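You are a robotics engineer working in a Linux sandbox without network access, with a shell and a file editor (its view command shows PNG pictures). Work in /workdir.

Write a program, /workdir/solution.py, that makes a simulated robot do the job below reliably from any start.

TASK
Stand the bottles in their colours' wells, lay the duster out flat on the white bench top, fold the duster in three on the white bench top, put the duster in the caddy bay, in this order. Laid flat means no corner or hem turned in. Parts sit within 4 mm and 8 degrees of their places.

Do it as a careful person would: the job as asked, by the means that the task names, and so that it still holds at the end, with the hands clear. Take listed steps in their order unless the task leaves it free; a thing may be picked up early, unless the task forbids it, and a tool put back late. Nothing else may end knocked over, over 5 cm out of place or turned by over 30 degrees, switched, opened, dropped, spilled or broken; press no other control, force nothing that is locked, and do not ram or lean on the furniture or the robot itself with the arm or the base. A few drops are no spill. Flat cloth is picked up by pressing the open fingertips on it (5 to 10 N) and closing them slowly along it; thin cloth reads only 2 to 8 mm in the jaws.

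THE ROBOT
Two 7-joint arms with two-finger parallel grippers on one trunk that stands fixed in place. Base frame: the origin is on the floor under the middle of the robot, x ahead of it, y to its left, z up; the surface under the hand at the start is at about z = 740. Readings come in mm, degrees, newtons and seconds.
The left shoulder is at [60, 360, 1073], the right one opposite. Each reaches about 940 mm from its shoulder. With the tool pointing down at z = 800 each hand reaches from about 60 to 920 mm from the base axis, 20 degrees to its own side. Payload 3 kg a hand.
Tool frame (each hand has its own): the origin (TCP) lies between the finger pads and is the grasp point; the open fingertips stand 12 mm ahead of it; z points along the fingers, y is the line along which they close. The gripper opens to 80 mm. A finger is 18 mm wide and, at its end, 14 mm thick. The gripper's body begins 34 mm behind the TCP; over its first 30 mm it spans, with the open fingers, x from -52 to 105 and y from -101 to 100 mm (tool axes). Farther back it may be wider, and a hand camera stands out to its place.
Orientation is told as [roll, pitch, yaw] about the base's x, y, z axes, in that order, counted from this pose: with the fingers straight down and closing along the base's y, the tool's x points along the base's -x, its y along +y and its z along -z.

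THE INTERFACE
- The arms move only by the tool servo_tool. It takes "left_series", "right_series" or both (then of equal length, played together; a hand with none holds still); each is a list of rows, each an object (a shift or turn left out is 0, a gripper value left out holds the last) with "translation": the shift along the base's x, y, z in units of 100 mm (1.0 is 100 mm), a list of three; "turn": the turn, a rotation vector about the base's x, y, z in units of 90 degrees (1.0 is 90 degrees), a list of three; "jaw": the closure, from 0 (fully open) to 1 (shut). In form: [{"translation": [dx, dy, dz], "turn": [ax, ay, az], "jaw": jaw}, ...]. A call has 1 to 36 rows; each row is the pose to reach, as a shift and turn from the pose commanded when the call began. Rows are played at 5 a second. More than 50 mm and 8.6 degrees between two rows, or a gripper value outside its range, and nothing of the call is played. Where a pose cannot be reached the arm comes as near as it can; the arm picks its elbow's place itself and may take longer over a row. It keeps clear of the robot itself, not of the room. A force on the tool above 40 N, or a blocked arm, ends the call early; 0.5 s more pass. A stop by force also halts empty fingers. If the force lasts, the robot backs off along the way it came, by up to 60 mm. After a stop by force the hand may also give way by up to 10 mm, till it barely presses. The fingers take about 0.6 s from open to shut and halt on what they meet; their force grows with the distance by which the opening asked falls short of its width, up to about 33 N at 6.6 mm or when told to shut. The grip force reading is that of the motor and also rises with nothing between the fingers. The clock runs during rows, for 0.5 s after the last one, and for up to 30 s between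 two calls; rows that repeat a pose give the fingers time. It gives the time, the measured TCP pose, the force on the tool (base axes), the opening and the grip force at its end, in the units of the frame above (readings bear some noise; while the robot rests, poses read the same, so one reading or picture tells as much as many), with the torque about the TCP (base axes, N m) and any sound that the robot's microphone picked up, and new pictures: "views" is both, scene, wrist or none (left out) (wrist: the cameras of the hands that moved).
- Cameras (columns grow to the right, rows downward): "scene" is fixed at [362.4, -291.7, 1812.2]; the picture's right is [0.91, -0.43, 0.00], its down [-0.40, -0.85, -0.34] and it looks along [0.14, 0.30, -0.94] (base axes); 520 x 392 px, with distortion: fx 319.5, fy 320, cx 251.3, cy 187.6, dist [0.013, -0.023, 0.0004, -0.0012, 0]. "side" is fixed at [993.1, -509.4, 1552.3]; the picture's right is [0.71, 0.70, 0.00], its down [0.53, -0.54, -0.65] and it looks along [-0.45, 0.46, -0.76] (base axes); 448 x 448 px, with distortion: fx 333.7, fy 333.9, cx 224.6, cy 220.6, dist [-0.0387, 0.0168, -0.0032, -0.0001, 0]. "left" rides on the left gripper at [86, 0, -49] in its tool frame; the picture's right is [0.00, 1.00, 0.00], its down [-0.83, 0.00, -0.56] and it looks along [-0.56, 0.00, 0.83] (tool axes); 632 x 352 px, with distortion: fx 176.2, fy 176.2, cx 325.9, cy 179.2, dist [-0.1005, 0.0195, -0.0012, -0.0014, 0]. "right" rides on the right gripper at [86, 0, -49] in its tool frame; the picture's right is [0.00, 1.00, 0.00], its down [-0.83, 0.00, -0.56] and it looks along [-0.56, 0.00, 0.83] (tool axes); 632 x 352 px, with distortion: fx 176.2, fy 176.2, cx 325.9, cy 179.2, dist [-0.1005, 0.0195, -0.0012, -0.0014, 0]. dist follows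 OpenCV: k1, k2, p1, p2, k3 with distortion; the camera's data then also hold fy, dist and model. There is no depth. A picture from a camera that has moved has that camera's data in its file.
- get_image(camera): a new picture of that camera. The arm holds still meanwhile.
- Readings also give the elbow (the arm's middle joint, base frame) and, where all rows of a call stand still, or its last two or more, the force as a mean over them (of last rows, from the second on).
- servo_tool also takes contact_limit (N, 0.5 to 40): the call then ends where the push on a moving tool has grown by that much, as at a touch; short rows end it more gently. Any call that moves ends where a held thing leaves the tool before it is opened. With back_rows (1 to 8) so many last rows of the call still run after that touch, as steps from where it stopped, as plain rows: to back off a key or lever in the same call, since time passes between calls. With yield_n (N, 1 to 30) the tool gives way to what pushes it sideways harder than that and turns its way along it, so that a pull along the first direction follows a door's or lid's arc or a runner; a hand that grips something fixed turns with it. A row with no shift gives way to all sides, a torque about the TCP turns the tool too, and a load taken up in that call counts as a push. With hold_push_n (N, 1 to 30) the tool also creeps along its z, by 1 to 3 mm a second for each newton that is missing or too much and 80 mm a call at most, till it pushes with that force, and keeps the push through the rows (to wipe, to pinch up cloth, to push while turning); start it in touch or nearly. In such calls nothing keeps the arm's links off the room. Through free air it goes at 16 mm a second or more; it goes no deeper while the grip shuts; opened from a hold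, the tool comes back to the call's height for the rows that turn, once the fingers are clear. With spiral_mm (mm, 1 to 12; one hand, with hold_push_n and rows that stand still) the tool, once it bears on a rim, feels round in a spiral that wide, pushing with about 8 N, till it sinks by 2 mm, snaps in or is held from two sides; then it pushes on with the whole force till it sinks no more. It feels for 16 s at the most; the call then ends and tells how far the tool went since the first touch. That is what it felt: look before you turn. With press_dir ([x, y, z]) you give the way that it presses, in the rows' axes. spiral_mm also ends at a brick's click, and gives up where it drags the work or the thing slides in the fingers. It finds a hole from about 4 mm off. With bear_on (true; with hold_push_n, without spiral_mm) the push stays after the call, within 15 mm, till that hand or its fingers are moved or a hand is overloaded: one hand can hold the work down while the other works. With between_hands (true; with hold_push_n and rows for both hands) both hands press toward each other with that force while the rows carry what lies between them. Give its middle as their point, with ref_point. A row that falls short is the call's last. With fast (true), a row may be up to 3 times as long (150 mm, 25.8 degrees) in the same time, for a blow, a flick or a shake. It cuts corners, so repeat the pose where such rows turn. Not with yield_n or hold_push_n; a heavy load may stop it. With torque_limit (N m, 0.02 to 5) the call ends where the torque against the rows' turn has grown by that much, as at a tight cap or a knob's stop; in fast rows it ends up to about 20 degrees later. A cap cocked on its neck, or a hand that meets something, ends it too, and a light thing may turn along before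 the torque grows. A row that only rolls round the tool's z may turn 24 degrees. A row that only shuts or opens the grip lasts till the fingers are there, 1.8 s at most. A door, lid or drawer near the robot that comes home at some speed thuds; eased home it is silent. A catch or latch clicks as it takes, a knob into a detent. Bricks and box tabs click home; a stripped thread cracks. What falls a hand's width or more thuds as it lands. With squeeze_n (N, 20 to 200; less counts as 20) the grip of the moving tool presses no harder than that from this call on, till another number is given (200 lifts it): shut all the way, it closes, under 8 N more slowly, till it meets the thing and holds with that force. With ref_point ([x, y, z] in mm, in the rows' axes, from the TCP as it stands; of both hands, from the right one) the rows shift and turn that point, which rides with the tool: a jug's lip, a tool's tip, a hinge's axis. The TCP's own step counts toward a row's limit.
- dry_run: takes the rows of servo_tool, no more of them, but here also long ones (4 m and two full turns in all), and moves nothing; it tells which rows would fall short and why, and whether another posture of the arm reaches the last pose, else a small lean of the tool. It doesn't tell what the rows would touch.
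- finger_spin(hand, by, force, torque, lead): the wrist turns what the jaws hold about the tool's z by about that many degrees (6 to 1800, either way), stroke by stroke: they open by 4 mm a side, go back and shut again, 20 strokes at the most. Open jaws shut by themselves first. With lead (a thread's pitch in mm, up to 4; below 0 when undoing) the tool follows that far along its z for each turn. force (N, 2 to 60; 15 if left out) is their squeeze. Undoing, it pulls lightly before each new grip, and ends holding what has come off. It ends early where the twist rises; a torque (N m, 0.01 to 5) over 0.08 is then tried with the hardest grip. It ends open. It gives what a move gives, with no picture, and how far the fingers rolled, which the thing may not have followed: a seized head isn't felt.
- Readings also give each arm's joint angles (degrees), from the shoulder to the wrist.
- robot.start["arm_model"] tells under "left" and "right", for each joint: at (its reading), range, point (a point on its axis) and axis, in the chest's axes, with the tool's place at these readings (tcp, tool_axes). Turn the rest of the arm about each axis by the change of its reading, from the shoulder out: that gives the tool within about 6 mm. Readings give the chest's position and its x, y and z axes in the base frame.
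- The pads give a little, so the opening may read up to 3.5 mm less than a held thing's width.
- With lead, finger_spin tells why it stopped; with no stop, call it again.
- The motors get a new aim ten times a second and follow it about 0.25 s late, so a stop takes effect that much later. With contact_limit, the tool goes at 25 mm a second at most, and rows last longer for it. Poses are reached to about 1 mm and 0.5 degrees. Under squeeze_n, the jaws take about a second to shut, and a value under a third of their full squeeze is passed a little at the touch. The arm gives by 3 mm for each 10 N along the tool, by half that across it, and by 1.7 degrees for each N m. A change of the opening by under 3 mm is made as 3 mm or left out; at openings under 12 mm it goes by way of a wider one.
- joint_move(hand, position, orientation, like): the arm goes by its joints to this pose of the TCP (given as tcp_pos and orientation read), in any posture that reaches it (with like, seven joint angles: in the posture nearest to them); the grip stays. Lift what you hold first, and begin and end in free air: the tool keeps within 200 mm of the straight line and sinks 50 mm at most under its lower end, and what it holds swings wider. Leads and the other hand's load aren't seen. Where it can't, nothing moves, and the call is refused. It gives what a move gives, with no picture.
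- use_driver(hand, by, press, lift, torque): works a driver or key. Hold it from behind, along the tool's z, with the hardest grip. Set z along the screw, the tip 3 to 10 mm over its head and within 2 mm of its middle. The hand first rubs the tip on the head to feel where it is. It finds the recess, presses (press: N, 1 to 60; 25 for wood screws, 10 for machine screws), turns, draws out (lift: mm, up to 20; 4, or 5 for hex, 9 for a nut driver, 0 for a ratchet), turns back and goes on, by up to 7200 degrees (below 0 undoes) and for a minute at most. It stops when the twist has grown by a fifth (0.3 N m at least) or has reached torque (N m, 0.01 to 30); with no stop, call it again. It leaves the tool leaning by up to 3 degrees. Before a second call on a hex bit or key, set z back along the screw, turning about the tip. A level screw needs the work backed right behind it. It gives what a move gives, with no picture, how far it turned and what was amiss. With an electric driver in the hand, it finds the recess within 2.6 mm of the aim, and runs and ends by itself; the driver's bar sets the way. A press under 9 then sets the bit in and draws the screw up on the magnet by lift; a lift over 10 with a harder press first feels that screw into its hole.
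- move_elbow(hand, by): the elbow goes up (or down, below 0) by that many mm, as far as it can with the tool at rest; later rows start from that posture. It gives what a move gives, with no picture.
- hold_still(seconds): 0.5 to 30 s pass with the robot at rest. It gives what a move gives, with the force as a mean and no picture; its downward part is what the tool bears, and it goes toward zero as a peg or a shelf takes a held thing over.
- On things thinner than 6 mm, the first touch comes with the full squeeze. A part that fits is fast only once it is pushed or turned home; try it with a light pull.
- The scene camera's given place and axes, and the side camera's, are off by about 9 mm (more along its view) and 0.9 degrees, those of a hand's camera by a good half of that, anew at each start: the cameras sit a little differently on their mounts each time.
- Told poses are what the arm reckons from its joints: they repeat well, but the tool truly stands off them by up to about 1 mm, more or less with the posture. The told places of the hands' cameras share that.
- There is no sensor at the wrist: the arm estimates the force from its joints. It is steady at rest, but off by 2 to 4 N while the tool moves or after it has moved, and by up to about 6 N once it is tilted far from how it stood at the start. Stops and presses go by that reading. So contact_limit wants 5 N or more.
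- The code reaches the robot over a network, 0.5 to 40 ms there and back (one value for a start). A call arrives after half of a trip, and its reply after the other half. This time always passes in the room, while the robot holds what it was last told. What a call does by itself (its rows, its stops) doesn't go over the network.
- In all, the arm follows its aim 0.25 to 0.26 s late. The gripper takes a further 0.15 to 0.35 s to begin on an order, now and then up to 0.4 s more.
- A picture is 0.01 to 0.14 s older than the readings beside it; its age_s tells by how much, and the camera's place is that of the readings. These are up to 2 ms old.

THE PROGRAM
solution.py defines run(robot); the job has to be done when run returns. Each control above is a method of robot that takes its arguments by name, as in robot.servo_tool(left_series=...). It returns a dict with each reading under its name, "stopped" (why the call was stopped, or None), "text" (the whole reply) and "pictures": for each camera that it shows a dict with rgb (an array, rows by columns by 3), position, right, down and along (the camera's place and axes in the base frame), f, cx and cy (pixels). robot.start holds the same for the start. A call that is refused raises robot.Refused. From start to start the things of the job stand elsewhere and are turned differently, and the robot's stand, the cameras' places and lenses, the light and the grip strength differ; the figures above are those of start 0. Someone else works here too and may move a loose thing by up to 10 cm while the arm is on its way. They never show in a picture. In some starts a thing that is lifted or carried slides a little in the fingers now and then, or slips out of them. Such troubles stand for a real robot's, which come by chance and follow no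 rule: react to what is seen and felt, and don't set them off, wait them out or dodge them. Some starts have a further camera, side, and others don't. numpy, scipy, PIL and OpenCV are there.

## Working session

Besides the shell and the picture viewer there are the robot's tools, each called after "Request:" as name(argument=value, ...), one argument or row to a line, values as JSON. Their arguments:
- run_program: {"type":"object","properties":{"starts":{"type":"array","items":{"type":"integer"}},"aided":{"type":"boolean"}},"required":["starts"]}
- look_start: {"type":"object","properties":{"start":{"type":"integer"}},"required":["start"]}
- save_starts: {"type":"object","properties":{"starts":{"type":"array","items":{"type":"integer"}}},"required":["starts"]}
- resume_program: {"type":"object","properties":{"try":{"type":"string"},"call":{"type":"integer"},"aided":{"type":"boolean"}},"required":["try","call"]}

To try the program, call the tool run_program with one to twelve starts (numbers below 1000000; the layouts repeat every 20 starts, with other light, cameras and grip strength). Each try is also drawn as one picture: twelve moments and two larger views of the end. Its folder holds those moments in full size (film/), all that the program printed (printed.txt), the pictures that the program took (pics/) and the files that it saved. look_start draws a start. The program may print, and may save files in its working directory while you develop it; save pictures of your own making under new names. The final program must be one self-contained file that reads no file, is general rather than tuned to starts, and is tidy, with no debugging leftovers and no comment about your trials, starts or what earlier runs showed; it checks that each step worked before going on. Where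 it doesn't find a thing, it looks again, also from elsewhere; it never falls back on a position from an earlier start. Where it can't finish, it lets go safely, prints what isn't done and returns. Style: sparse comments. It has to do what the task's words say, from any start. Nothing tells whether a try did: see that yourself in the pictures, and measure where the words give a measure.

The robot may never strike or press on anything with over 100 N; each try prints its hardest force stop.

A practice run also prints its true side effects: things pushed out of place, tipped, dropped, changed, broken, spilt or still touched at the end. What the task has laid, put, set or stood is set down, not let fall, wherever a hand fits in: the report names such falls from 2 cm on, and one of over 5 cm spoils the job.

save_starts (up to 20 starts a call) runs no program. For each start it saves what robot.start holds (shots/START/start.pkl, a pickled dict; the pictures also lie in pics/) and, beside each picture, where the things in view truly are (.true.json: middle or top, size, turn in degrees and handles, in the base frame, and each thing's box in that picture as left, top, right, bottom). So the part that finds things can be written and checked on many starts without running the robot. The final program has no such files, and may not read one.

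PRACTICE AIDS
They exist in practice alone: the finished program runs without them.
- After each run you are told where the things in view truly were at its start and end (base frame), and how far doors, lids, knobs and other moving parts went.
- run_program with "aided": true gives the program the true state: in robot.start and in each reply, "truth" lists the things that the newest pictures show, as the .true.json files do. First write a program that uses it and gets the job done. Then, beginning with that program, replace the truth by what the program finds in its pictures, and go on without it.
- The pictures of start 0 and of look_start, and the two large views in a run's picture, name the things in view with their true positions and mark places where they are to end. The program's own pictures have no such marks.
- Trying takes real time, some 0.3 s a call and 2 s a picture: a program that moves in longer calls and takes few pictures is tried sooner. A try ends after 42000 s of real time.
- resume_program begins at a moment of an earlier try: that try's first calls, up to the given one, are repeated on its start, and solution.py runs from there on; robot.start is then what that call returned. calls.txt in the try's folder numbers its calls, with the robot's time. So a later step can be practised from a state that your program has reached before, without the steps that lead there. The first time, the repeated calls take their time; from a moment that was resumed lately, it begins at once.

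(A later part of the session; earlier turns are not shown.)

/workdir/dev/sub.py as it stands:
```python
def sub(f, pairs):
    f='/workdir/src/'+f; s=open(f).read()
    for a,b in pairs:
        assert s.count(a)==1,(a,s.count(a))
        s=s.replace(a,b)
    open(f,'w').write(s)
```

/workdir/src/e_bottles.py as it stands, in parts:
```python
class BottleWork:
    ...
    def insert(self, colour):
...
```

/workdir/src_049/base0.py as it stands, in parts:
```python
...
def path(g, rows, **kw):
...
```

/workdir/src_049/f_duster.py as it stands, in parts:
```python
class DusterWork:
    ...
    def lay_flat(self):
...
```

```bash
cd /workdir && cat build.sh && wc -l src/*.py && cat src/z_run.py && cat src/f_duster.py
```

```text
#!/bin/bash
cd /workdir; cat src/[a-z]_*.py > solution.py
for f in "$@"; do cat src/$f.py >> solution.py; done
python -m pyflakes solution.py 2>/dev/null | head; python -c "import ast;ast.parse(open('solution.py').read())"; wc -l solution.py
   195 src/a_motion.py
   428 src/b_vision.py
   156 src/base0.py
   120 src/c_cloth.py
   128 src/d_bench.py
    92 src/debug.py
   371 src/e_bottles.py
    13 src/exp.py
   370 src/f_duster.py
    12 src/run_all.py
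    10 src/run_bottles.py
    57 src/run_drop.py
    22 src/run_fold.py
    55 src/run_x.py
    16 src/z_run.py
  2045 total


def run(robot):
    arms = Arms(robot)
    bench = Bench(arms)
    work, undone = BottleWork(arms, bench), 'the bottles are not all in their wells, and the duster is not put away'
    try:
        bench.explore()
        work.run()
        work, undone = DusterWork(arms, bench), 'the duster does not lie folded in the bay'
        work.run()
    except Exception as trouble:
        print(f'Not done: {undone} ({trouble or type(trouble).__name__}).')
        with contextlib.suppress(robot.Refused):
            work.let_go()
    arms.park(*HANDS)


class DusterWork:
    """Lays the duster out by two corners, folds its near and far thirds in, and lays the strip in the bay."""

    # A pinch's way in a fold: run, rise, share of a longer flap's extra way, lean and slack in the hem.
    # It opens at the third point, where the flap slants steeply and its slack hem can spring open.
    FOLD = ((22, 46, 0, 0, 10), (60, 59, 0.5, 20, 14), (103, 48, 1, 42, 4), (143, 52, 1, 42, 4), (143, 78, 1, 0, 4))

    def __init__(self, arms, bench):
        self.arms, self.bench = arms, bench
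        self.near = self.duster = self.span = self.depth = None

    def run(self):
        self.near = WORKSPACE.xy[self.bench.cloth].mean(0) if self.bench.cloth.any() else self.spot()
        for _ in range(5):
            self.lay_flat()
            with contextlib.suppress(Retry):
                for thirds in (3, 2, 1):
                    self.advance(thirds)
                return
        raise Failed('the duster did not stay folded')

    def advance(self, thirds):
        """Makes the next fold or stows the strip; tries again for as long as a miss leaves the duster as it was."""
        for missed in range(4):
            try:
                if thirds == 1:
                    self.stow(missed)
                    return
                self.fold(3 - thirds, missed)
            except Retry:
                self.let_go()
            self.look()
            if self.folded_to(thirds - 1):
                return
            if self.thirds() != thirds:
                break
        raise Retry

    def thirds(self):
        """How many thirds of its depth the duster covers; None if it is no such oblong."""
        duster = self.duster
        for thirds, filled in ((1, 0.8), (2, 0.87), (3, 0.92)):
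            width, length = sorted((self.span, thirds * self.depth / 3))
            if (-15 < duster.width - width < 30 and -25 < duster.length - length < 40
                    and duster.area > filled * duster.length * duster.width):
                return thirds
        return None

    def folded_to(self, thirds):
        return self.thirds() == thirds and self.duster.flap((1 if thirds == 2 else -1, 0)) > 0.22 * self.depth

    def spot(self):
        """The middle of the place where the duster is laid out, with room round it for the hands."""
        bench, xy, free = self.bench, WORKSPACE.xy, self.bench.obstacles(70)
        rooms = [xy[..., 0] - bench.edge - 150, bench.caddy.distance(xy) - 260]
        rooms += [WORKSPACE.read(free, xy + (185, y)) for y in (-150, -50, 50, 150)]
        rooms += [np.linalg.norm(xy + (-117, y) - SHOULDER[hand], axis=-1) - 280 for hand, y in zip(HANDS, (115, -115))]
        cost = np.linalg.norm(xy - (480, 0), axis=-1) - 20 * np.minimum(np.min(rooms, 0), 25)
        return xy.reshape(-1, 2)[cost.argmin()]

    def look(self):
        arms, bench = self.arms, self.bench
        for shift in (0, 0, 60, -50, 0):
            hand, side = ('right', 1) if np.linalg.norm(self.near - SHOULDER['right']) < 700 else ('left', -1)
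            arms.ready(hand)
            over = pose(self.near + (0, 55 * side), 965, 90 * side, 20)
            views = bench.look({hand: [arms.raised(hand, max(arms.pose(hand)[2], HOVER_Z)), over]}, opening=80)
            if arms.pose(hand)[2] < HOVER_Z - 10:
                arms.park(hand)
                continue
            try:
                self.duster = Duster(views, self.near, bench.caddy)
            except Retry:
                bench.survey(shift)
                self.near = WORKSPACE.xy[bench.cloth].mean(0) if bench.cloth.any() else self.near
                continue
            off, self.near = np.linalg.norm(self.duster.middle - self.near), self.duster.middle
            if off < 35:
                return self.duster
        raise Failed('the duster was not found')

    def grips(self, a, b, bite):
        """The ways to take a side by both ends: for each hand its corner, the way along the side and its pose."""
        duster = self.duster
        for ends in sorted(itertools.permutations(((a, 1), (b, -1))), key=lambda e: duster.outline[e[1][0]] @ (0.07, 1)):
            holds = [duster.hold(index, way, bite) for index, way in ends]
            places = [pose(xy, BENCH + 14, wrist_yaw(hand, yaw)) for hand, (xy, yaw) in zip(HANDS, holds)]
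            apart = (places[0] - places[1])[:2]
            if np.linalg.norm(apart) > 125 and apart[1] > -40 and all(map(self.has_room, places)):
                yield {hand: (*end, place) for hand, end, place in zip(HANDS, ends, places)}

    def has_room(self, place):
        bench = self.bench
        return place[0] > bench.edge + 25 and bench.caddy.distance(under_hand(place)).min() > 10 and bench.off_leaflet(place)

    def can_take(self, grips, onward):
        return self.arms.reaches({hand: [place + 140 * UP, place, *onward[hand]] for hand, (_, _, place) in grips.items()})

    def take(self, grips, bite):
        ways = {hand: [place + 140 * UP, place + 70 * UP] for hand, (_, _, place) in grips.items()}
        places = {}
        for view, (hand, (index, way, place)) in zip(self.bench.look(ways, opening=bite.opening), grips.items()):
            close = Duster([view], place[:2], self.bench.caddy)
            gaps = np.linalg.norm(close.outline - self.duster.outline[index], axis=1)
            if gaps.min() > 22:
                raise Retry
            xy = next((close.hold(corner, way, bite)[0] for corner in close.corners if gaps[corner] < 8), place)
            places[hand] = pose(xy, *place[2:])
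        self.pinch(places)
        return places

    def press(self, places, push):
        arms = self.arms
        if not arms.move({hand: [place + 45 * UP, place + 8 * UP] for hand, place in places.items()}, step=(30, 8)):
            raise Retry
        arms.bear_down(places, push)

    def pinch(self, places):
        self.press(places, 8)
        self.arms.stay(places, opening=0, squeeze_n=40)
        self.carry({hand: self.arms.pose(hand) + 12 * UP for hand in places}, step=6)

    def carry(self, ways, **options):
        if not self.arms.move(ways, **options) or not all(map(self.holds, ways)):
            raise Retry

    def holds(self, hand):
        return 1.2 < self.arms.width(hand) < 25

    def release(self, hands, opening=40):
        self.arms.stay(hands, opening=opening)
        self.arms.move({hand: self.arms.pose(hand) + 60 * UP for hand in hands}, step=12)

    def let_go(self):
        """Lays down what is still held, over the bench, and takes the hands off it and apart."""
        arms = self.arms
        held = {hand: arms.pose(hand) for hand in HANDS if self.holds(hand)}
        if held:
            middle, shift = np.mean(list(held.values()), 0), np.zeros(2)
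            if middle[2] > BENCH + 120:
                off = self.spot() - middle[:2]
                shift = off + (90 * np.sign(off[0]), -np.clip(off[1], -130, 130))
            arms.move({hand: [p + pose((0, shift[1]), 0), pose(p[:2] + shift, min(p[2], BENCH + 30), p[3])]
                       for hand, p in held.items()}, step=15)
        if low := [hand for hand in HANDS if hand in held or arms.pose(hand)[2] < BENCH + 120]:
            self.release(low)
        if arms.pose('left')[1] - arms.pose('right')[1] < 140:
            arms.move({hand: arms.pose(hand) + pose((0, y), 30) for hand, y in zip(HANDS, (70, -70))}, step=20)

    def abreast(self, span, sense, *points):
        return {hand: [pose(self.spot() + (sense * x, side * span / 2), BENCH + z, -90 * side) for x, z in points]
                for hand, side in zip(HANDS, (1, -1))}

    def hoist(self, places, sense, top):
        """Ways that lift a held side and turn it crosswise with the hands at a steady distance."""
        start = np.array([places[hand] for hand in HANDS]) + 50 * UP
        side = (start[0] - start[1])[:2]
        span, askew = np.linalg.norm(side) - 3, heading(-across(side))
        goal = np.concatenate(list(self.abreast(span, sense, top).values()))
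        rows = [start]
        for turned, moved in ((0.35, 0.1), (0.7, 0.4), (1, 1)):
            row = start + turned * (goal - start)
            middle = (start + moved * (goal - start)).mean(0)[:2]
            row[:, :2] = middle + np.outer((1, -1), span / 2 * toward(90 + (1 - turned) * askew))
            rows.append(row)
        return dict(zip(HANDS, np.swapaxes(rows, 0, 1)))

    def spread(self, a, b, bite, overturn):
        """Lifts the duster by the ends of one side, draws that taut and trails it down; tells whether it could."""
        arms, top = self.arms, (-180, 280)

        def apart():
            return np.linalg.norm((arms.pose('left') - arms.pose('right'))[:3])

        for grips in self.grips(a, b, bite):
            sense = grips['left' if overturn else 'right'][1]
            if self.can_take(grips, self.hoist({hand: grip[2] for hand, grip in grips.items()}, sense, top)):
                break
        else:
            return False
        places = self.take(grips, bite)
        self.near = self.spot()
        self.carry(self.hoist(places, sense, top), step=(20, 25, 25, 25), rest=2)
        taut = not arms.move(self.abreast(DUSTER_LENGTH - 32, sense, top), step=1.5, contact_limit=5)
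        self.carry(self.abreast(apart() - 5 * taut, sense, top, (65, 55), (105, 32)), step=(5, 18, 12))
        self.release(HANDS, PINCH)
        return True

    def drag(self, ends, bite):
        """Draws the duster by one of these corners toward where that would lie when laid out; tells whether it could."""
        arms, duster, spot = self.arms, self.duster, self.spot()
        for index, way in sorted(ends, key=lambda end: duster.outline[end[0]] @ (duster.middle - spot - (60, 0))):
            xy, yaw = duster.hold(index, way, bite)
            outward = unit(xy - duster.middle)
            target = spot + np.clip(170 * outward, -115, 115)
            for hand in nearest_hands(xy):
                arms.park(OTHER[hand])
                for turn in sorted((wrist_yaw(hand, yaw), wrist_yaw(hand, yaw + 180)), key=abs):
                    place, goal = pose(xy, BENCH + 14, turn), pose(target, BENCH + 30, turn)
                    if self.has_room(place) and arms.reaches({hand: [place + 140 * UP, place, goal]}):
                        arms.move({hand: place + 140 * UP}, opening=bite.opening)
                        self.pinch({hand: place})
                        self.carry({hand: goal}, step=15)
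                        self.release([hand], PINCH)
                        self.near = target - 110 * outward
                        return True
        return False

    def hang_out(self, missed):
        """Lifts the duster near a corner, also out of the bay, lets it hang and trails it down in the open."""
        arms, bench, duster, spot = self.arms, self.bench, self.duster, self.spot()
        caddy, xy = bench.caddy, duster.grid.xy
        room = np.min([ndimage.distance_transform_edt(duster.mask), xy[..., 0] - bench.edge - 25,
                       np.maximum(caddy.in_bay(xy) - 35, caddy.distance(xy) - 45),
                       np.linalg.norm(xy - SHOULDER['right'], axis=-1) - 285], 0)
        score = 20 * np.minimum(room, 20 + 4 * missed) - np.linalg.norm(xy - duster.likeliest_corner(), axis=-1)
        xy = xy.reshape(-1, 2)[np.where(duster.mask, score, -np.inf).argmax()]
        hand = nearest_hands(xy)[0]
        place = pose(xy, bench.floor(xy) + 19, (0, 90, 45, -45)[missed] * np.sign(MIDDLE_YAW[hand]))
        if not self.has_room(place):
            place[3] = heading(-caddy.axes[1])
        arms.park(OTHER[hand])
        arms.move({hand: place + 200 * UP}, opening=40 + 10 * missed)
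        self.pinch({hand: place})
        self.near = spot
        way = [pose(spot + (0, y), BENCH + z) for y, z in ((-130, 360), (-130, 310), (150, 35))]
        self.carry({hand: [place + 340 * UP, *way]}, step=20)
        self.release([hand], PINCH)

    def smooth(self):
        """Strokes each diagonal out to its length; then each hand wipes over its corner while the other holds."""
        arms = self.arms
        tips = np.array([self.duster.corner(index, skip=15)[0] for index in self.duster.corners])
        for pair in sorted((tips[::2], tips[1::2]), key=lambda pair: -np.linalg.norm(pair[0] - pair[1])):
            ends = pair[np.argsort(-pair[:, 1])]
            lacking = np.hypot(DUSTER_LENGTH, DUSTER_WIDTH) - np.linalg.norm(ends[0] - ends[1])
            stroke = min(lacking / 2 + 3, 25)
            outward = {hand: pose(unit(a - b), 0) for hand, a, b in zip(HANDS, ends, ends[::-1])}
            places = {hand: pose(tip, BENCH + 14, wrist_yaw(hand, heading(-outward[hand]))) - 45 * outward[hand]
                      for hand, tip in zip(HANDS, ends)}
            arms.move({hand: place + 90 * UP for hand, place in places.items()}, opening=0)
            self.press(places, 4)
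            if stroke > 2:
                arms.move({hand: arms.pose(hand) + stroke * outward[hand] for hand in HANDS}, step=2, hold_push_n=4)
            for hand in HANDS:
                wipe = ((0, 4), (55, 4), (55, 30), (0, 30), (0, 6), (0, 0))
                arms.move({hand: [arms.pose(hand) + run * outward[hand] + rise * UP for run, rise in wipe]},
                          step=(2, 5, 15, 30, 12, 2))
            arms.move({hand: arms.pose(hand) + 90 * UP for hand in HANDS}, step=15)

    def in_place(self):
        duster = self.duster
        return (len(duster.corners) == 4 and duster.openness() > 0.6 and np.abs(duster.long_axis).min() < 0.3
                and np.abs(duster.middle - self.spot()).max() < 70 and duster.outline[:, 0].min() > self.bench.edge + 10
                and self.bench.caddy.distance(duster.outline).min() > 108)

    def lay_flat(self):
        smoothed = doubted = missed = plain = stuck = openness = 0
        dragged = False
        for _ in range(30):
            duster = self.look()
            stuck = stuck + 1 if abs(duster.openness() - openness) < 0.04 and (openness < 0.7 or missed) else 0
            creased, openness = sum(map(len, duster.creases())), duster.openness()
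            try:
                if self.in_place() and openness > (0.93 if creased else 0.85):
                    open_enough = openness > (np.inf, 0.985, 0.97, 0.94)[smoothed]
                    flat = open_enough and creased <= 40 * doubted and (smoothed == 3 or not duster.blunt_corners())
                    if flat:
                        crosswise = abs(duster.long_axis[1]) > 0.7
                        self.span, self.depth = (DUSTER_LENGTH, DUSTER_WIDTH)[::1 if crosswise else -1]
                        if all(self.plan_fold(stage, Bite(15, 3, PINCH)) for stage in (0, 1)):
                            return
                    elif smoothed < (1 if creased else 3):
                        smoothed += 1
                        self.smooth()
                        continue
                    doubted += open_enough and not flat
                inset = (8 if openness < 0.8 else 3) + 3 * (missed % 4)
                bite = Bite(max(15, 2 * inset), inset, PINCH + 6 * (missed % 4))
                smoothed, sides = 0, duster.sides()[missed // 2:]
                for score, a, b in sides[:6] * (stuck < 4):
                    overturn = duster.turned_under(a, b) or plain > 2 or stuck > missed
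                    if (dragged or self.in_place() or score > sides[0][0] - 0.3) and self.spread(a, b, bite, overturn):
                        dragged, plain = False, 0 if overturn else plain + 1
                        break
                else:
                    dragged = not dragged and stuck < 4 and any(
                        self.drag(((a, 1), (b, -1)), bite) for _, a, b in sides[:3])
                    if not dragged:
                        self.hang_out(missed % 4)
                        openness = 0
                missed = 0
            except Retry:
                missed += 1
                self.let_go()
        raise Failed('the duster could not be laid flat')

    def plan_fold(self, stage, bite):
        """The grips for the first or second fold, and each hand's way counted from its grip; or None."""
        duster, sense = self.duster, 1 - 2 * stage
        a, b = (duster.corners[(duster.outline[duster.corners] @ (sense, side * sense)).argmin()] for side in (-1, 1))
        along = unit(duster.outline[b] - duster.outline[a])
        extra = 0.48 * (self.depth - DUSTER_WIDTH) + 16 * stage
        for grips in self.grips(a, b, bite):
            ways = {hand: np.array([
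                pose((run + share * extra) * across(along) + way * slack * along, rise + share * extra / 2, 0, 0, -way * lean)
                for run, rise, share, lean, slack in self.FOLD]) for hand, (_, way, _) in grips.items()}
            if self.can_take(grips, {hand: grips[hand][2] + way for hand, way in ways.items()}):
                return grips, ways
        return None

    def fold(self, stage, missed):
        arms, bite = self.arms, Bite(15 + 4 * missed, 3, PINCH)
        if not (plan := self.plan_fold(stage, bite)):
            raise Retry
        grips, ways = plan
        places = self.take(grips, bite)
        self.carry({hand: places[hand] + way[:3] for hand, way in ways.items()}, step=9)
        arms.stay(HANDS, opening=50)
        arms.move({hand: places[hand] + way[3:] for hand, way in ways.items()}, step=8)
        self.near = self.near + unit(ways['left'][-1, :2]) * self.depth / 6

    def look_into_bay(self):
        arms, caddy = self.arms, self.bench.caddy
        if not arms.move({'right': arms.raised('right', 990)}):
            arms.park('right')
        views = [self.bench.look({'right': pose(caddy.place(local), 990, 0, pitch)}, opening=80)[0]
                 for local, pitch in (((-20, 110), 10), ((140, 10), 30))]
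        caddy.follow(views)
        return views

    def stow(self, missed):
        arms, caddy, hand = self.arms, self.bench.caddy, 'right'
        self.look_into_bay()
        duster = self.look()
        if caddy.distance(duster.outline).min() < 35:
            raise Retry
        along = duster.long_axis * np.sign(duster.long_axis[1])
        place = pose(duster.middle - (self.span / 2 - 14 - 4 * missed) * along, BENCH + 19, heading(along) - 90)
        arms.move({hand: place + 140 * UP}, opening=50)
        self.pinch({hand: place})
        yaw, end = heading(-caddy.axes[1]), 30 - self.span / 2
        # Close to its shoulder the arm needs the wrist leaning outward.
        lean = np.clip((np.linalg.norm(caddy.place((end, BAY_ROW)) - SHOULDER[hand]) - 303) / 3.6, -13, 0)
        way = [pose(caddy.place((x, BAY_ROW + 5)), BENCH + z, yaw, 0, roll)
               for x, z, roll in ((120, 330, 0), (120, 280, 0), (end + 28, 60, lean), (end, 32, lean))]
        self.carry({hand: [pose(duster.middle, BENCH + 330, place[3]), way[0]]}, step=20, rest=3)
        self.near = caddy.place((0, BAY_ROW))
        self.carry({hand: way[1:]}, step=12)
        self.release([hand])
        self.centre()

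    def centre(self):
        """Slides the folded duster to the middle of the bay under the fingertips."""
        arms, caddy, hand, first = self.arms, self.bench.caddy, 'right', None
        for nudges in itertools.count():
            duster = self.duster = Duster(self.look_into_bay(), self.near, caddy, CADDY_FLOOR + 10)
            if self.thirds() != 1 or caddy.in_bay(duster.outline).min() < -8:
                raise Retry
            first, shift = first or duster, caddy.place((3, BAY_ROW + 1)) - duster.middle
            turn = (heading(caddy.axes[0]) - heading(duster.long_axis) + 90) % 180 - 90
            if nudges == 3 or duster.width > first.width + 5 or (np.linalg.norm(shift) < 3 and abs(turn) < 4):
                return
            place = pose(duster.middle, CADDY_FLOOR + 21.5 - nudges / 2, heading(-caddy.axes[1]) - turn / 2, -10)
            arms.move({hand: [place + 200 * UP, place + 30 * UP]}, opening=80)
            arms.move({hand: place}, step=4, contact_limit=8)
            arms.move({hand: arms.pose(hand) + pose(shift, 0, turn)}, step=2, turn=1.5, rest=1)
            arms.move({hand: arms.pose(hand) + 60 * UP}, step=12)
```

```bash
cd /workdir && sed -i 's/        for _ in range(5):\n            self.lay_flat/X/' src/f_duster.py && python - <<'E'
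import sys
sys.path.insert(0,'dev')
from sub import sub
sub('f_duster.py',[("for _ in range(5):\n            self.lay_flat()","for _ in range(8):\n            self.lay_flat()")])
E
./build.sh && cat src/a_motion.py src/d_bench.py
```

```text
1628 solution.py
"""Stands the bottles in their wells, lays the duster flat, folds it in three and puts it in the caddy bay.

A pose is (x, y, z, yaw, pitch, roll) of a tool point in the base frame, in mm and degrees.
"""
import contextlib
import itertools
from collections import namedtuple

import cv2
import numpy as np
from scipy import ndimage
from scipy.optimize import least_squares
from scipy.sparse.csgraph import dijkstra
from scipy.spatial.transform import Rotation

HANDS = ('left', 'right')
OTHER = {'left': 'right', 'right': 'left'}
SHOULDER = {'left': np.array([60.0, 360.0]), 'right': np.array([60.0, -360.0])}
MIDDLE_YAW = {'left': -50.0, 'right': 75.0}
PARK = {'left': [430, 460, 1080, 0, 0, 0], 'right': [430, -440, 1080, 0, 0, 0]}
POSTURE = [0, -30, 0, 145, 0, 65, 0]
PADS = np.array([[1.0, -44.8, 1.1], [1.0, 44.8, 1.1]])
HAND_OUTLINE = np.array([(x, side * y) for x, y in ((-52, 25), (-32, 100), (32, 100), (105, 30)) for side in (-1, 1)])
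UP = np.array([0.0, 0.0, 1.0, 0.0, 0.0, 0.0])
BENCH = 740.0
HOVER_Z, TRAVEL_Z = BENCH + 188, BENCH + 340

HUES = {'red': 4, 'yellow': 45, 'green': 132, 'blue': 221}
SATURATIONS = {'red': 0.68, 'yellow': 0.78, 'green': 0.46, 'blue': 0.6}
# Bottle sections: bottom height and radius, top height and radius, whether coloured.
BOTTLE = ((0.5, 22.4, 48, 22.6, 1), (48, 23.0, 98, 23.0, 0), (98, 22.6, 104, 22.6, 1), (104, 22.6, 118, 11.5, 1),
          (118, 11.0, 127, 11.0, 1), (126.8, 13.7, 143, 13.7, 0), (143, 6.0, 156, 6.0, 0))
BOTTLE_RADIUS, CAP_HEIGHT = 23.0, 131.0
STANDING, LEVEL, LYING = (20, 20, 0, 0, 0), (20, 20, 0, 20, 0), (30, 30, 20, 40, 30)
CADDY_HALF, CADDY_TOP, CADDY_FLOOR = np.array([160.0, 112.5]), 794.0, 744.0
WELL_RADIUS, WELL_PITCH, WELL_ROW = 31.5, 77.3, -73.5
BAY_ROW, BAY_HALF = 37.0, np.array([155.0, 70.0])
DUSTER_LENGTH, DUSTER_WIDTH, PINCH = 270.0, 243.0, 30.0

# A pinch beside a corner: how far along the side, how much cloth lies under the outer finger, and the opening.
Bite = namedtuple('Bite', 'run inset opening')
# A grip on a fallen bottle: the hand's pose and opening, how far from the foot, and the bottle's width there.
Hold = namedtuple('Hold', 'pose opening height width')


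class Failed(Exception):
    """A step that cannot be finished."""


class Retry(Exception):
    """A move did not go as planned: let go, look again and start the step anew."""


def unit(v):
    return np.asarray(v, float) / max(np.linalg.norm(v), 1e-9)


def heading(v):
    return np.degrees(np.arctan2(v[1], v[0]))


def toward(degrees):
    return np.array([np.cos(np.radians(degrees)), np.sin(np.radians(degrees))])


def across(v):
    return np.array([-v[1], v[0]])


def at_height(xy, z):
    xy = np.asarray(xy, float)
    return np.concatenate([xy[..., :2], np.full(xy.shape[:-1] + (1,), z)], -1)


def pose(xy, z, yaw=0.0, pitch=0.0, roll=0.0):
    return np.array([xy[0], xy[1], z, yaw, pitch, roll], float)


def tool_axes(p):
    return Rotation.from_euler('ZYX', p[3:], degrees=True).as_matrix() @ np.diag([-1.0, 1.0, -1.0])


def under_hand(p):
    return p[:2] + np.linspace(HAND_OUTLINE[:, None], HAND_OUTLINE, 5).reshape(-1, 2) @ tool_axes(p)[:2, :2].T


def wrist_yaw(hand, yaw):
    return (yaw - MIDDLE_YAW[hand] + 180) % 360 - 180 + MIDDLE_YAW[hand]


def easy_pitches(hand, pitches, *places):
    """Those pitches of the hand at which the arm is neither cramped nor stretched at any of these places."""
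    radii = [np.linalg.norm(xy[:2] - SHOULDER[hand]) for xy in places]
    return [pitch for pitch in pitches if all(283 < radius + 3.5 * pitch < 790 for radius in radii)]


def nearest_hands(xy):
    return sorted(HANDS, key=lambda hand: np.linalg.norm(xy[:2] - SHOULDER[hand]))


class Arms:
    """Moves the hands through poses and keeps the latest readings."""

    def __init__(self, robot):
        self.robot, self.now = robot, robot.start

    def pose(self, hand):
        roll, pitch, yaw = self.now[hand + '_orientation']
        return np.array([*self.now[hand + '_tcp_pos'], wrist_yaw(hand, yaw), pitch, roll], float)

    def raised(self, hand, z):
        p = self.pose(hand)
        return pose(p, z, *p[3:])

    def width(self, hand):
        return self.now[hand + '_gripper_width']

    def force(self, hand):
        return np.array(self.now[hand + '_contact_force'], float)

    def series(self, hand, poses, opening=None):
        start = self.pose(hand)
        jaw = {} if opening is None else {'jaw': 1 - opening / 80}
        rows, turn = [], np.zeros(3)
        for p in poses:
            short = Rotation.from_matrix(tool_axes(p) @ tool_axes(start).T).as_rotvec(degrees=True)
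            turn = min((short, short - 360 * unit(short)), key=lambda way: np.linalg.norm(way - turn))
            rows.append({'translation': ((p[:3] - start[:3]) / 100).tolist(), 'turn': (turn / 90).tolist(), **jaw})
        return rows

    def subdivide(self, ways, step, turn):
        """Rows (row, hand, pose) that take the hands through their waypoints together."""
        marks = np.array([[self.pose(hand), *np.atleast_2d(way)] for hand, way in ways.items()]).swapaxes(0, 1)
        rows = []
        for a, b, limit in zip(marks, marks[1:], np.broadcast_to(step, len(marks) - 1)):
            shift, swing = np.linalg.norm((b - a).reshape(-1, 2, 3), axis=2).max(0)
            rows += list(np.linspace(a, b, 1 + int(np.ceil(max(shift / limit, swing / turn, 0.1))))[1:])
        return np.array(rows)

    def reaches(self, ways):
        rows = self.subdivide(ways, 250, 45)
        series = {hand + '_series': self.series(hand, rows[:, k]) for k, hand in enumerate(ways)}
        try:
            return not any('short' in key for key in self.robot.dry_run(**series))
        except self.robot.Refused:
            return False

    def move(self, ways, step=45.0, turn=7.5, opening=None, rest=0, views='none', **options):
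        """Plays the waypoints of one or both hands; tells whether they got to the end."""
        rows = self.subdivide(ways, step, turn)
        rows = np.concatenate([rows] + [rows[-1:]] * rest)
        while len(rows):
            small_turn = np.abs(rows[:36, :, 3:] - rows[0, :, 3:]).sum(2).max(1) < 160
            part, rows = np.split(rows, [int(np.cumprod(small_turn).sum())])
            series = {hand + '_series': self.series(hand, part[:, k], opening) for k, hand in enumerate(ways)}
            self.now = self.robot.servo_tool(**series, views='none' if len(rows) else views, **options)
            missed = max(np.linalg.norm(self.pose(hand)[:3] - part[-1, k, :3]) for k, hand in enumerate(ways))
            if self.now['stopped'] or missed > (4.5 if any('out of reach' in key for key in self.now) else 15):
                return False
        return True

    def stay(self, hands, rows=1, opening=None, **options):
        row = {} if opening is None else {'jaw': 1 - opening / 80}
        self.now = self.robot.servo_tool(**{hand + '_series': [row] * rows for hand in hands}, **options)

    def bear_down(self, hands, push):
        for _ in range(4):
            self.stay(hands, 6, hold_push_n=push)
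            if all(self.force(hand)[2] > push - 2 for hand in hands):
                break

    def twist(self, hand):
        return abs(self.now[hand + '_joint angles'][2])

    def park(self, *hands):
        """Takes the hands out of the way, and the arms back to an upright posture."""
        def away(hand):
            return np.abs(self.pose(hand) - PARK[hand]).max() > 10

        def eased(hand):
            here = self.pose(hand)
            outward = here[:2] - SHOULDER[hand]
            shift = np.clip(500 - np.linalg.norm(outward), -100, 100) * unit(outward)
            return [pose(here[:2] + shift, z, here[3]) for z in (max(here[2], HOVER_Z), 1030)]

        ways = {hand: [self.raised(hand, max(self.pose(hand)[2], 1030)), PARK[hand]] for hand in hands if away(hand)}
        if ways and not self.move(ways):
            self.move({hand: eased(hand) for hand in ways})
        for hand in hands:
            if self.pose(hand)[2] > BENCH + 130 and (away(hand) or self.twist(hand) > 35):
                with contextlib.suppress(self.robot.Refused):
                    self.now = self.robot.joint_move(hand=hand, position=PARK[hand][:3], orientation=[0, 0, 0], like=POSTURE)

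    def ready(self, hand):
        self.park(OTHER[hand], *[hand] * (self.twist(hand) > 50))


class Bench:
    """What has been seen of the bench and the things on it, and the ways between them."""

    SURVEY = (((400, 400, 15), (420, -400, 15)), ((470, 170, 20), (470, -130, 20)),
              ((560, 150, -5), (560, -150, -5)), ((640, 330, 25), (620, -330, 25)))

    def __init__(self, arms):
        self.arms = arms
        self.mounts = {hand: np.zeros(6) for hand in HANDS}
        self.edge = self.caddy = self.leaflet = self.cloth = None
        self.bottles = {}

    def view(self, hand):
        picture = self.arms.now.get('pictures', {}).get(hand)
        if picture is None:
            picture = self.arms.robot.get_image(camera=hand)['pictures'][hand]
        return View(picture, self.arms.pose(hand), self.arms.width(hand), self.mounts[hand])

    def look(self, ways, **options):
        self.arms.move(ways, rest=2, views='wrist', **options)
        return [self.view(hand) for hand in ways]

    def sweep(self, shift=0):
        arms = self.arms
        arms.move({hand: arms.raised(hand, TRAVEL_Z) for hand in HANDS})
        return [view for stations in self.SURVEY for view in self.look(
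            {hand: pose((x + shift, y), TRAVEL_Z, 0, pitch) for hand, (x, y, pitch) in zip(HANDS, stations)}, opening=80)]

    def explore(self):
        """Calibrates the hand cameras on their finger pads and on the wells, and finds everything."""
        for shift in (0, 60, -50):
            views, pads = self.sweep(shift), {}
            for k, hand in enumerate(HANDS):
                pads[hand] = find_pads(views[k::2])
                if pads[hand] is not None:
                    self.mounts[hand] = least_squares(lambda m: mount_error(views[k], pads[hand], m), np.zeros(6)).x
                views[k::2] = [View(view.picture, view.hand_pose, 80, self.mounts[hand]) for view in views[k::2]]
            wells, self.edge = find_wells(views[1::2]), find_edge(views)
            if not any(found is None for found in (wells, self.edge, *pads.values())):
                break
        else:
            raise Failed('the caddy or the edge of the bench was not found')
        row = np.mean(list(wells.values()), 0)
        close = [self.look({'right': pose(row + offset, HOVER_Z, yaw, pitch)})[0]
                 for offset, yaw, pitch in (((0, 40), 75, 10), ((0, -40), -75, 10), ((50, 0), 0, 25))]
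        self.mounts['right'], wells = fit_mount(close, pads['right'], self.mounts['right'], wells)
        self.caddy = Caddy(wells, views[1::2])
        self.take_stock(views)

    def take_stock(self, views):
        self.leaflet = find_leaflet(views, self.edge, self.caddy)
        for colour in HUES:
            home = self.home(colour)
            self.bottles[colour] = home if stands_in_well(views, home) else find_bottle(views, colour)
        self.cloth = cloth_mask(views, WORKSPACE, self.caddy, BENCH + 10)
        if self.bottles['red']:
            self.cloth &= self.bottles['red'].distance(WORKSPACE.xy) > 8

    def home(self, colour):
        return Bottle(colour, at_height(self.caddy.well(colour), CADDY_FLOOR + CAP_HEIGHT))

    def survey(self, shift=0):
        self.arms.park(*HANDS)
        views = self.sweep(shift)
        self.caddy.follow(views[1::2])
        self.take_stock(views)

    def obstacles(self, lift=0, without=None):
        """For each cell, how far it is from whatever stands higher than lift."""
        grid = WORKSPACE
        blocked = self.cloth.astype(np.uint8) * (lift < 60)
        blocked[-1] = 1
        if self.leaflet is not None:
            beside = unit(self.leaflet[3] - self.leaflet[0]) * np.array([[-25], [-130], [130], [25]])
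            cv2.fillConvexPoly(blocked, ((self.leaflet + beside - grid.low) / grid.cell)[:, ::-1].astype(np.int32), 1)
        distances = [grid.cell * (ndimage.distance_transform_edt(blocked == 0) - ndimage.distance_transform_edt(blocked))]
        if lift < 60:
            distances.append(self.caddy.distance(grid.xy))
        distances += [bottle.distance(grid.xy) for bottle in self.others(without) if bottle.cap[2] + 30 > BENCH + lift]
        return np.min(distances, 0)

    def clearance(self, lift=0, without=None):
        return np.minimum(self.obstacles(lift, without), WORKSPACE.xy[..., 0] - self.edge)

    def off_leaflet(self, place):
        return WORKSPACE.read(self.obstacles(200), under_hand(place)).min() > -0.45 * (min(place[2] - BENCH, 60) + 34)

    def others(self, colour):
        return [bottle for bottle in self.bottles.values() if bottle and bottle.colour != colour]

    def finger_room(self, xy, z, colour):
        """How far these points are from the other bottles and, below its top, from the caddy's walls."""
        walls = np.maximum(self.caddy.in_bay(xy), self.caddy.distance(xy)).min() if z < CADDY_TOP + 3 else np.inf
        return min([walls] + [other.distance(xy).min() for other in self.others(colour)])

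    def floor(self, xy):
        return CADDY_FLOOR if self.caddy.distance(xy) == 0 else BENCH

    def free_spot(self, near, room, hands, without=None, reach=740):
        grid = WORKSPACE
        cost = np.linalg.norm(grid.xy - near, axis=-1) + 20 * np.maximum(room - self.clearance(0, without), 0)
        cost[self.caddy.local(grid.xy)[..., 1] < CADDY_HALF[1]] = np.inf
        for hand in hands:
            radius = np.linalg.norm(grid.xy - SHOULDER[hand], axis=-1)
            cost[(radius < 320) | (radius > reach)] = np.inf
        return grid.xy.reshape(-1, 2)[cost.argmin()]

    def route(self, hand, start, goal, clearance):
        """Waypoints of a short way on which a carried bottle touches nothing, or None."""
        grid = WORKSPACE
        nodes = grid.xy[::10, ::10].reshape(-1, 2)
        radius = np.linalg.norm(nodes - SHOULDER[hand], axis=1)
        nodes = np.vstack([start, goal, nodes[(radius > 300) & (radius < 770) & (grid.read(clearance, nodes) > 32)]])
        lengths = np.linalg.norm(nodes[:, None] - nodes, axis=-1)
        first, second = np.nonzero(lengths < 260)
        room = grid.read(clearance, np.linspace(nodes[first], nodes[second], 30))
        costs = np.zeros_like(lengths)
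        costs[first, second] = 15 + lengths[first, second] * (1 + (np.maximum(55 - room, 0) / 8) ** 3).mean(0)
        came_from = dijkstra(costs, indices=1, return_predecessors=True)[1]
        chain = [0]
        while came_from[chain[-1]] >= 0:
            chain.append(came_from[chain[-1]])
        way = nodes[chain]
        trace = np.linspace(way[:-1], way[1:], 60)
        needed = np.minimum(31, grid.read(clearance, start) - 5 + 0.2 * np.linalg.norm(trace - start, axis=-1))
        return way if len(way) > 1 and (grid.read(clearance, trace) >= needed).all() else None
```

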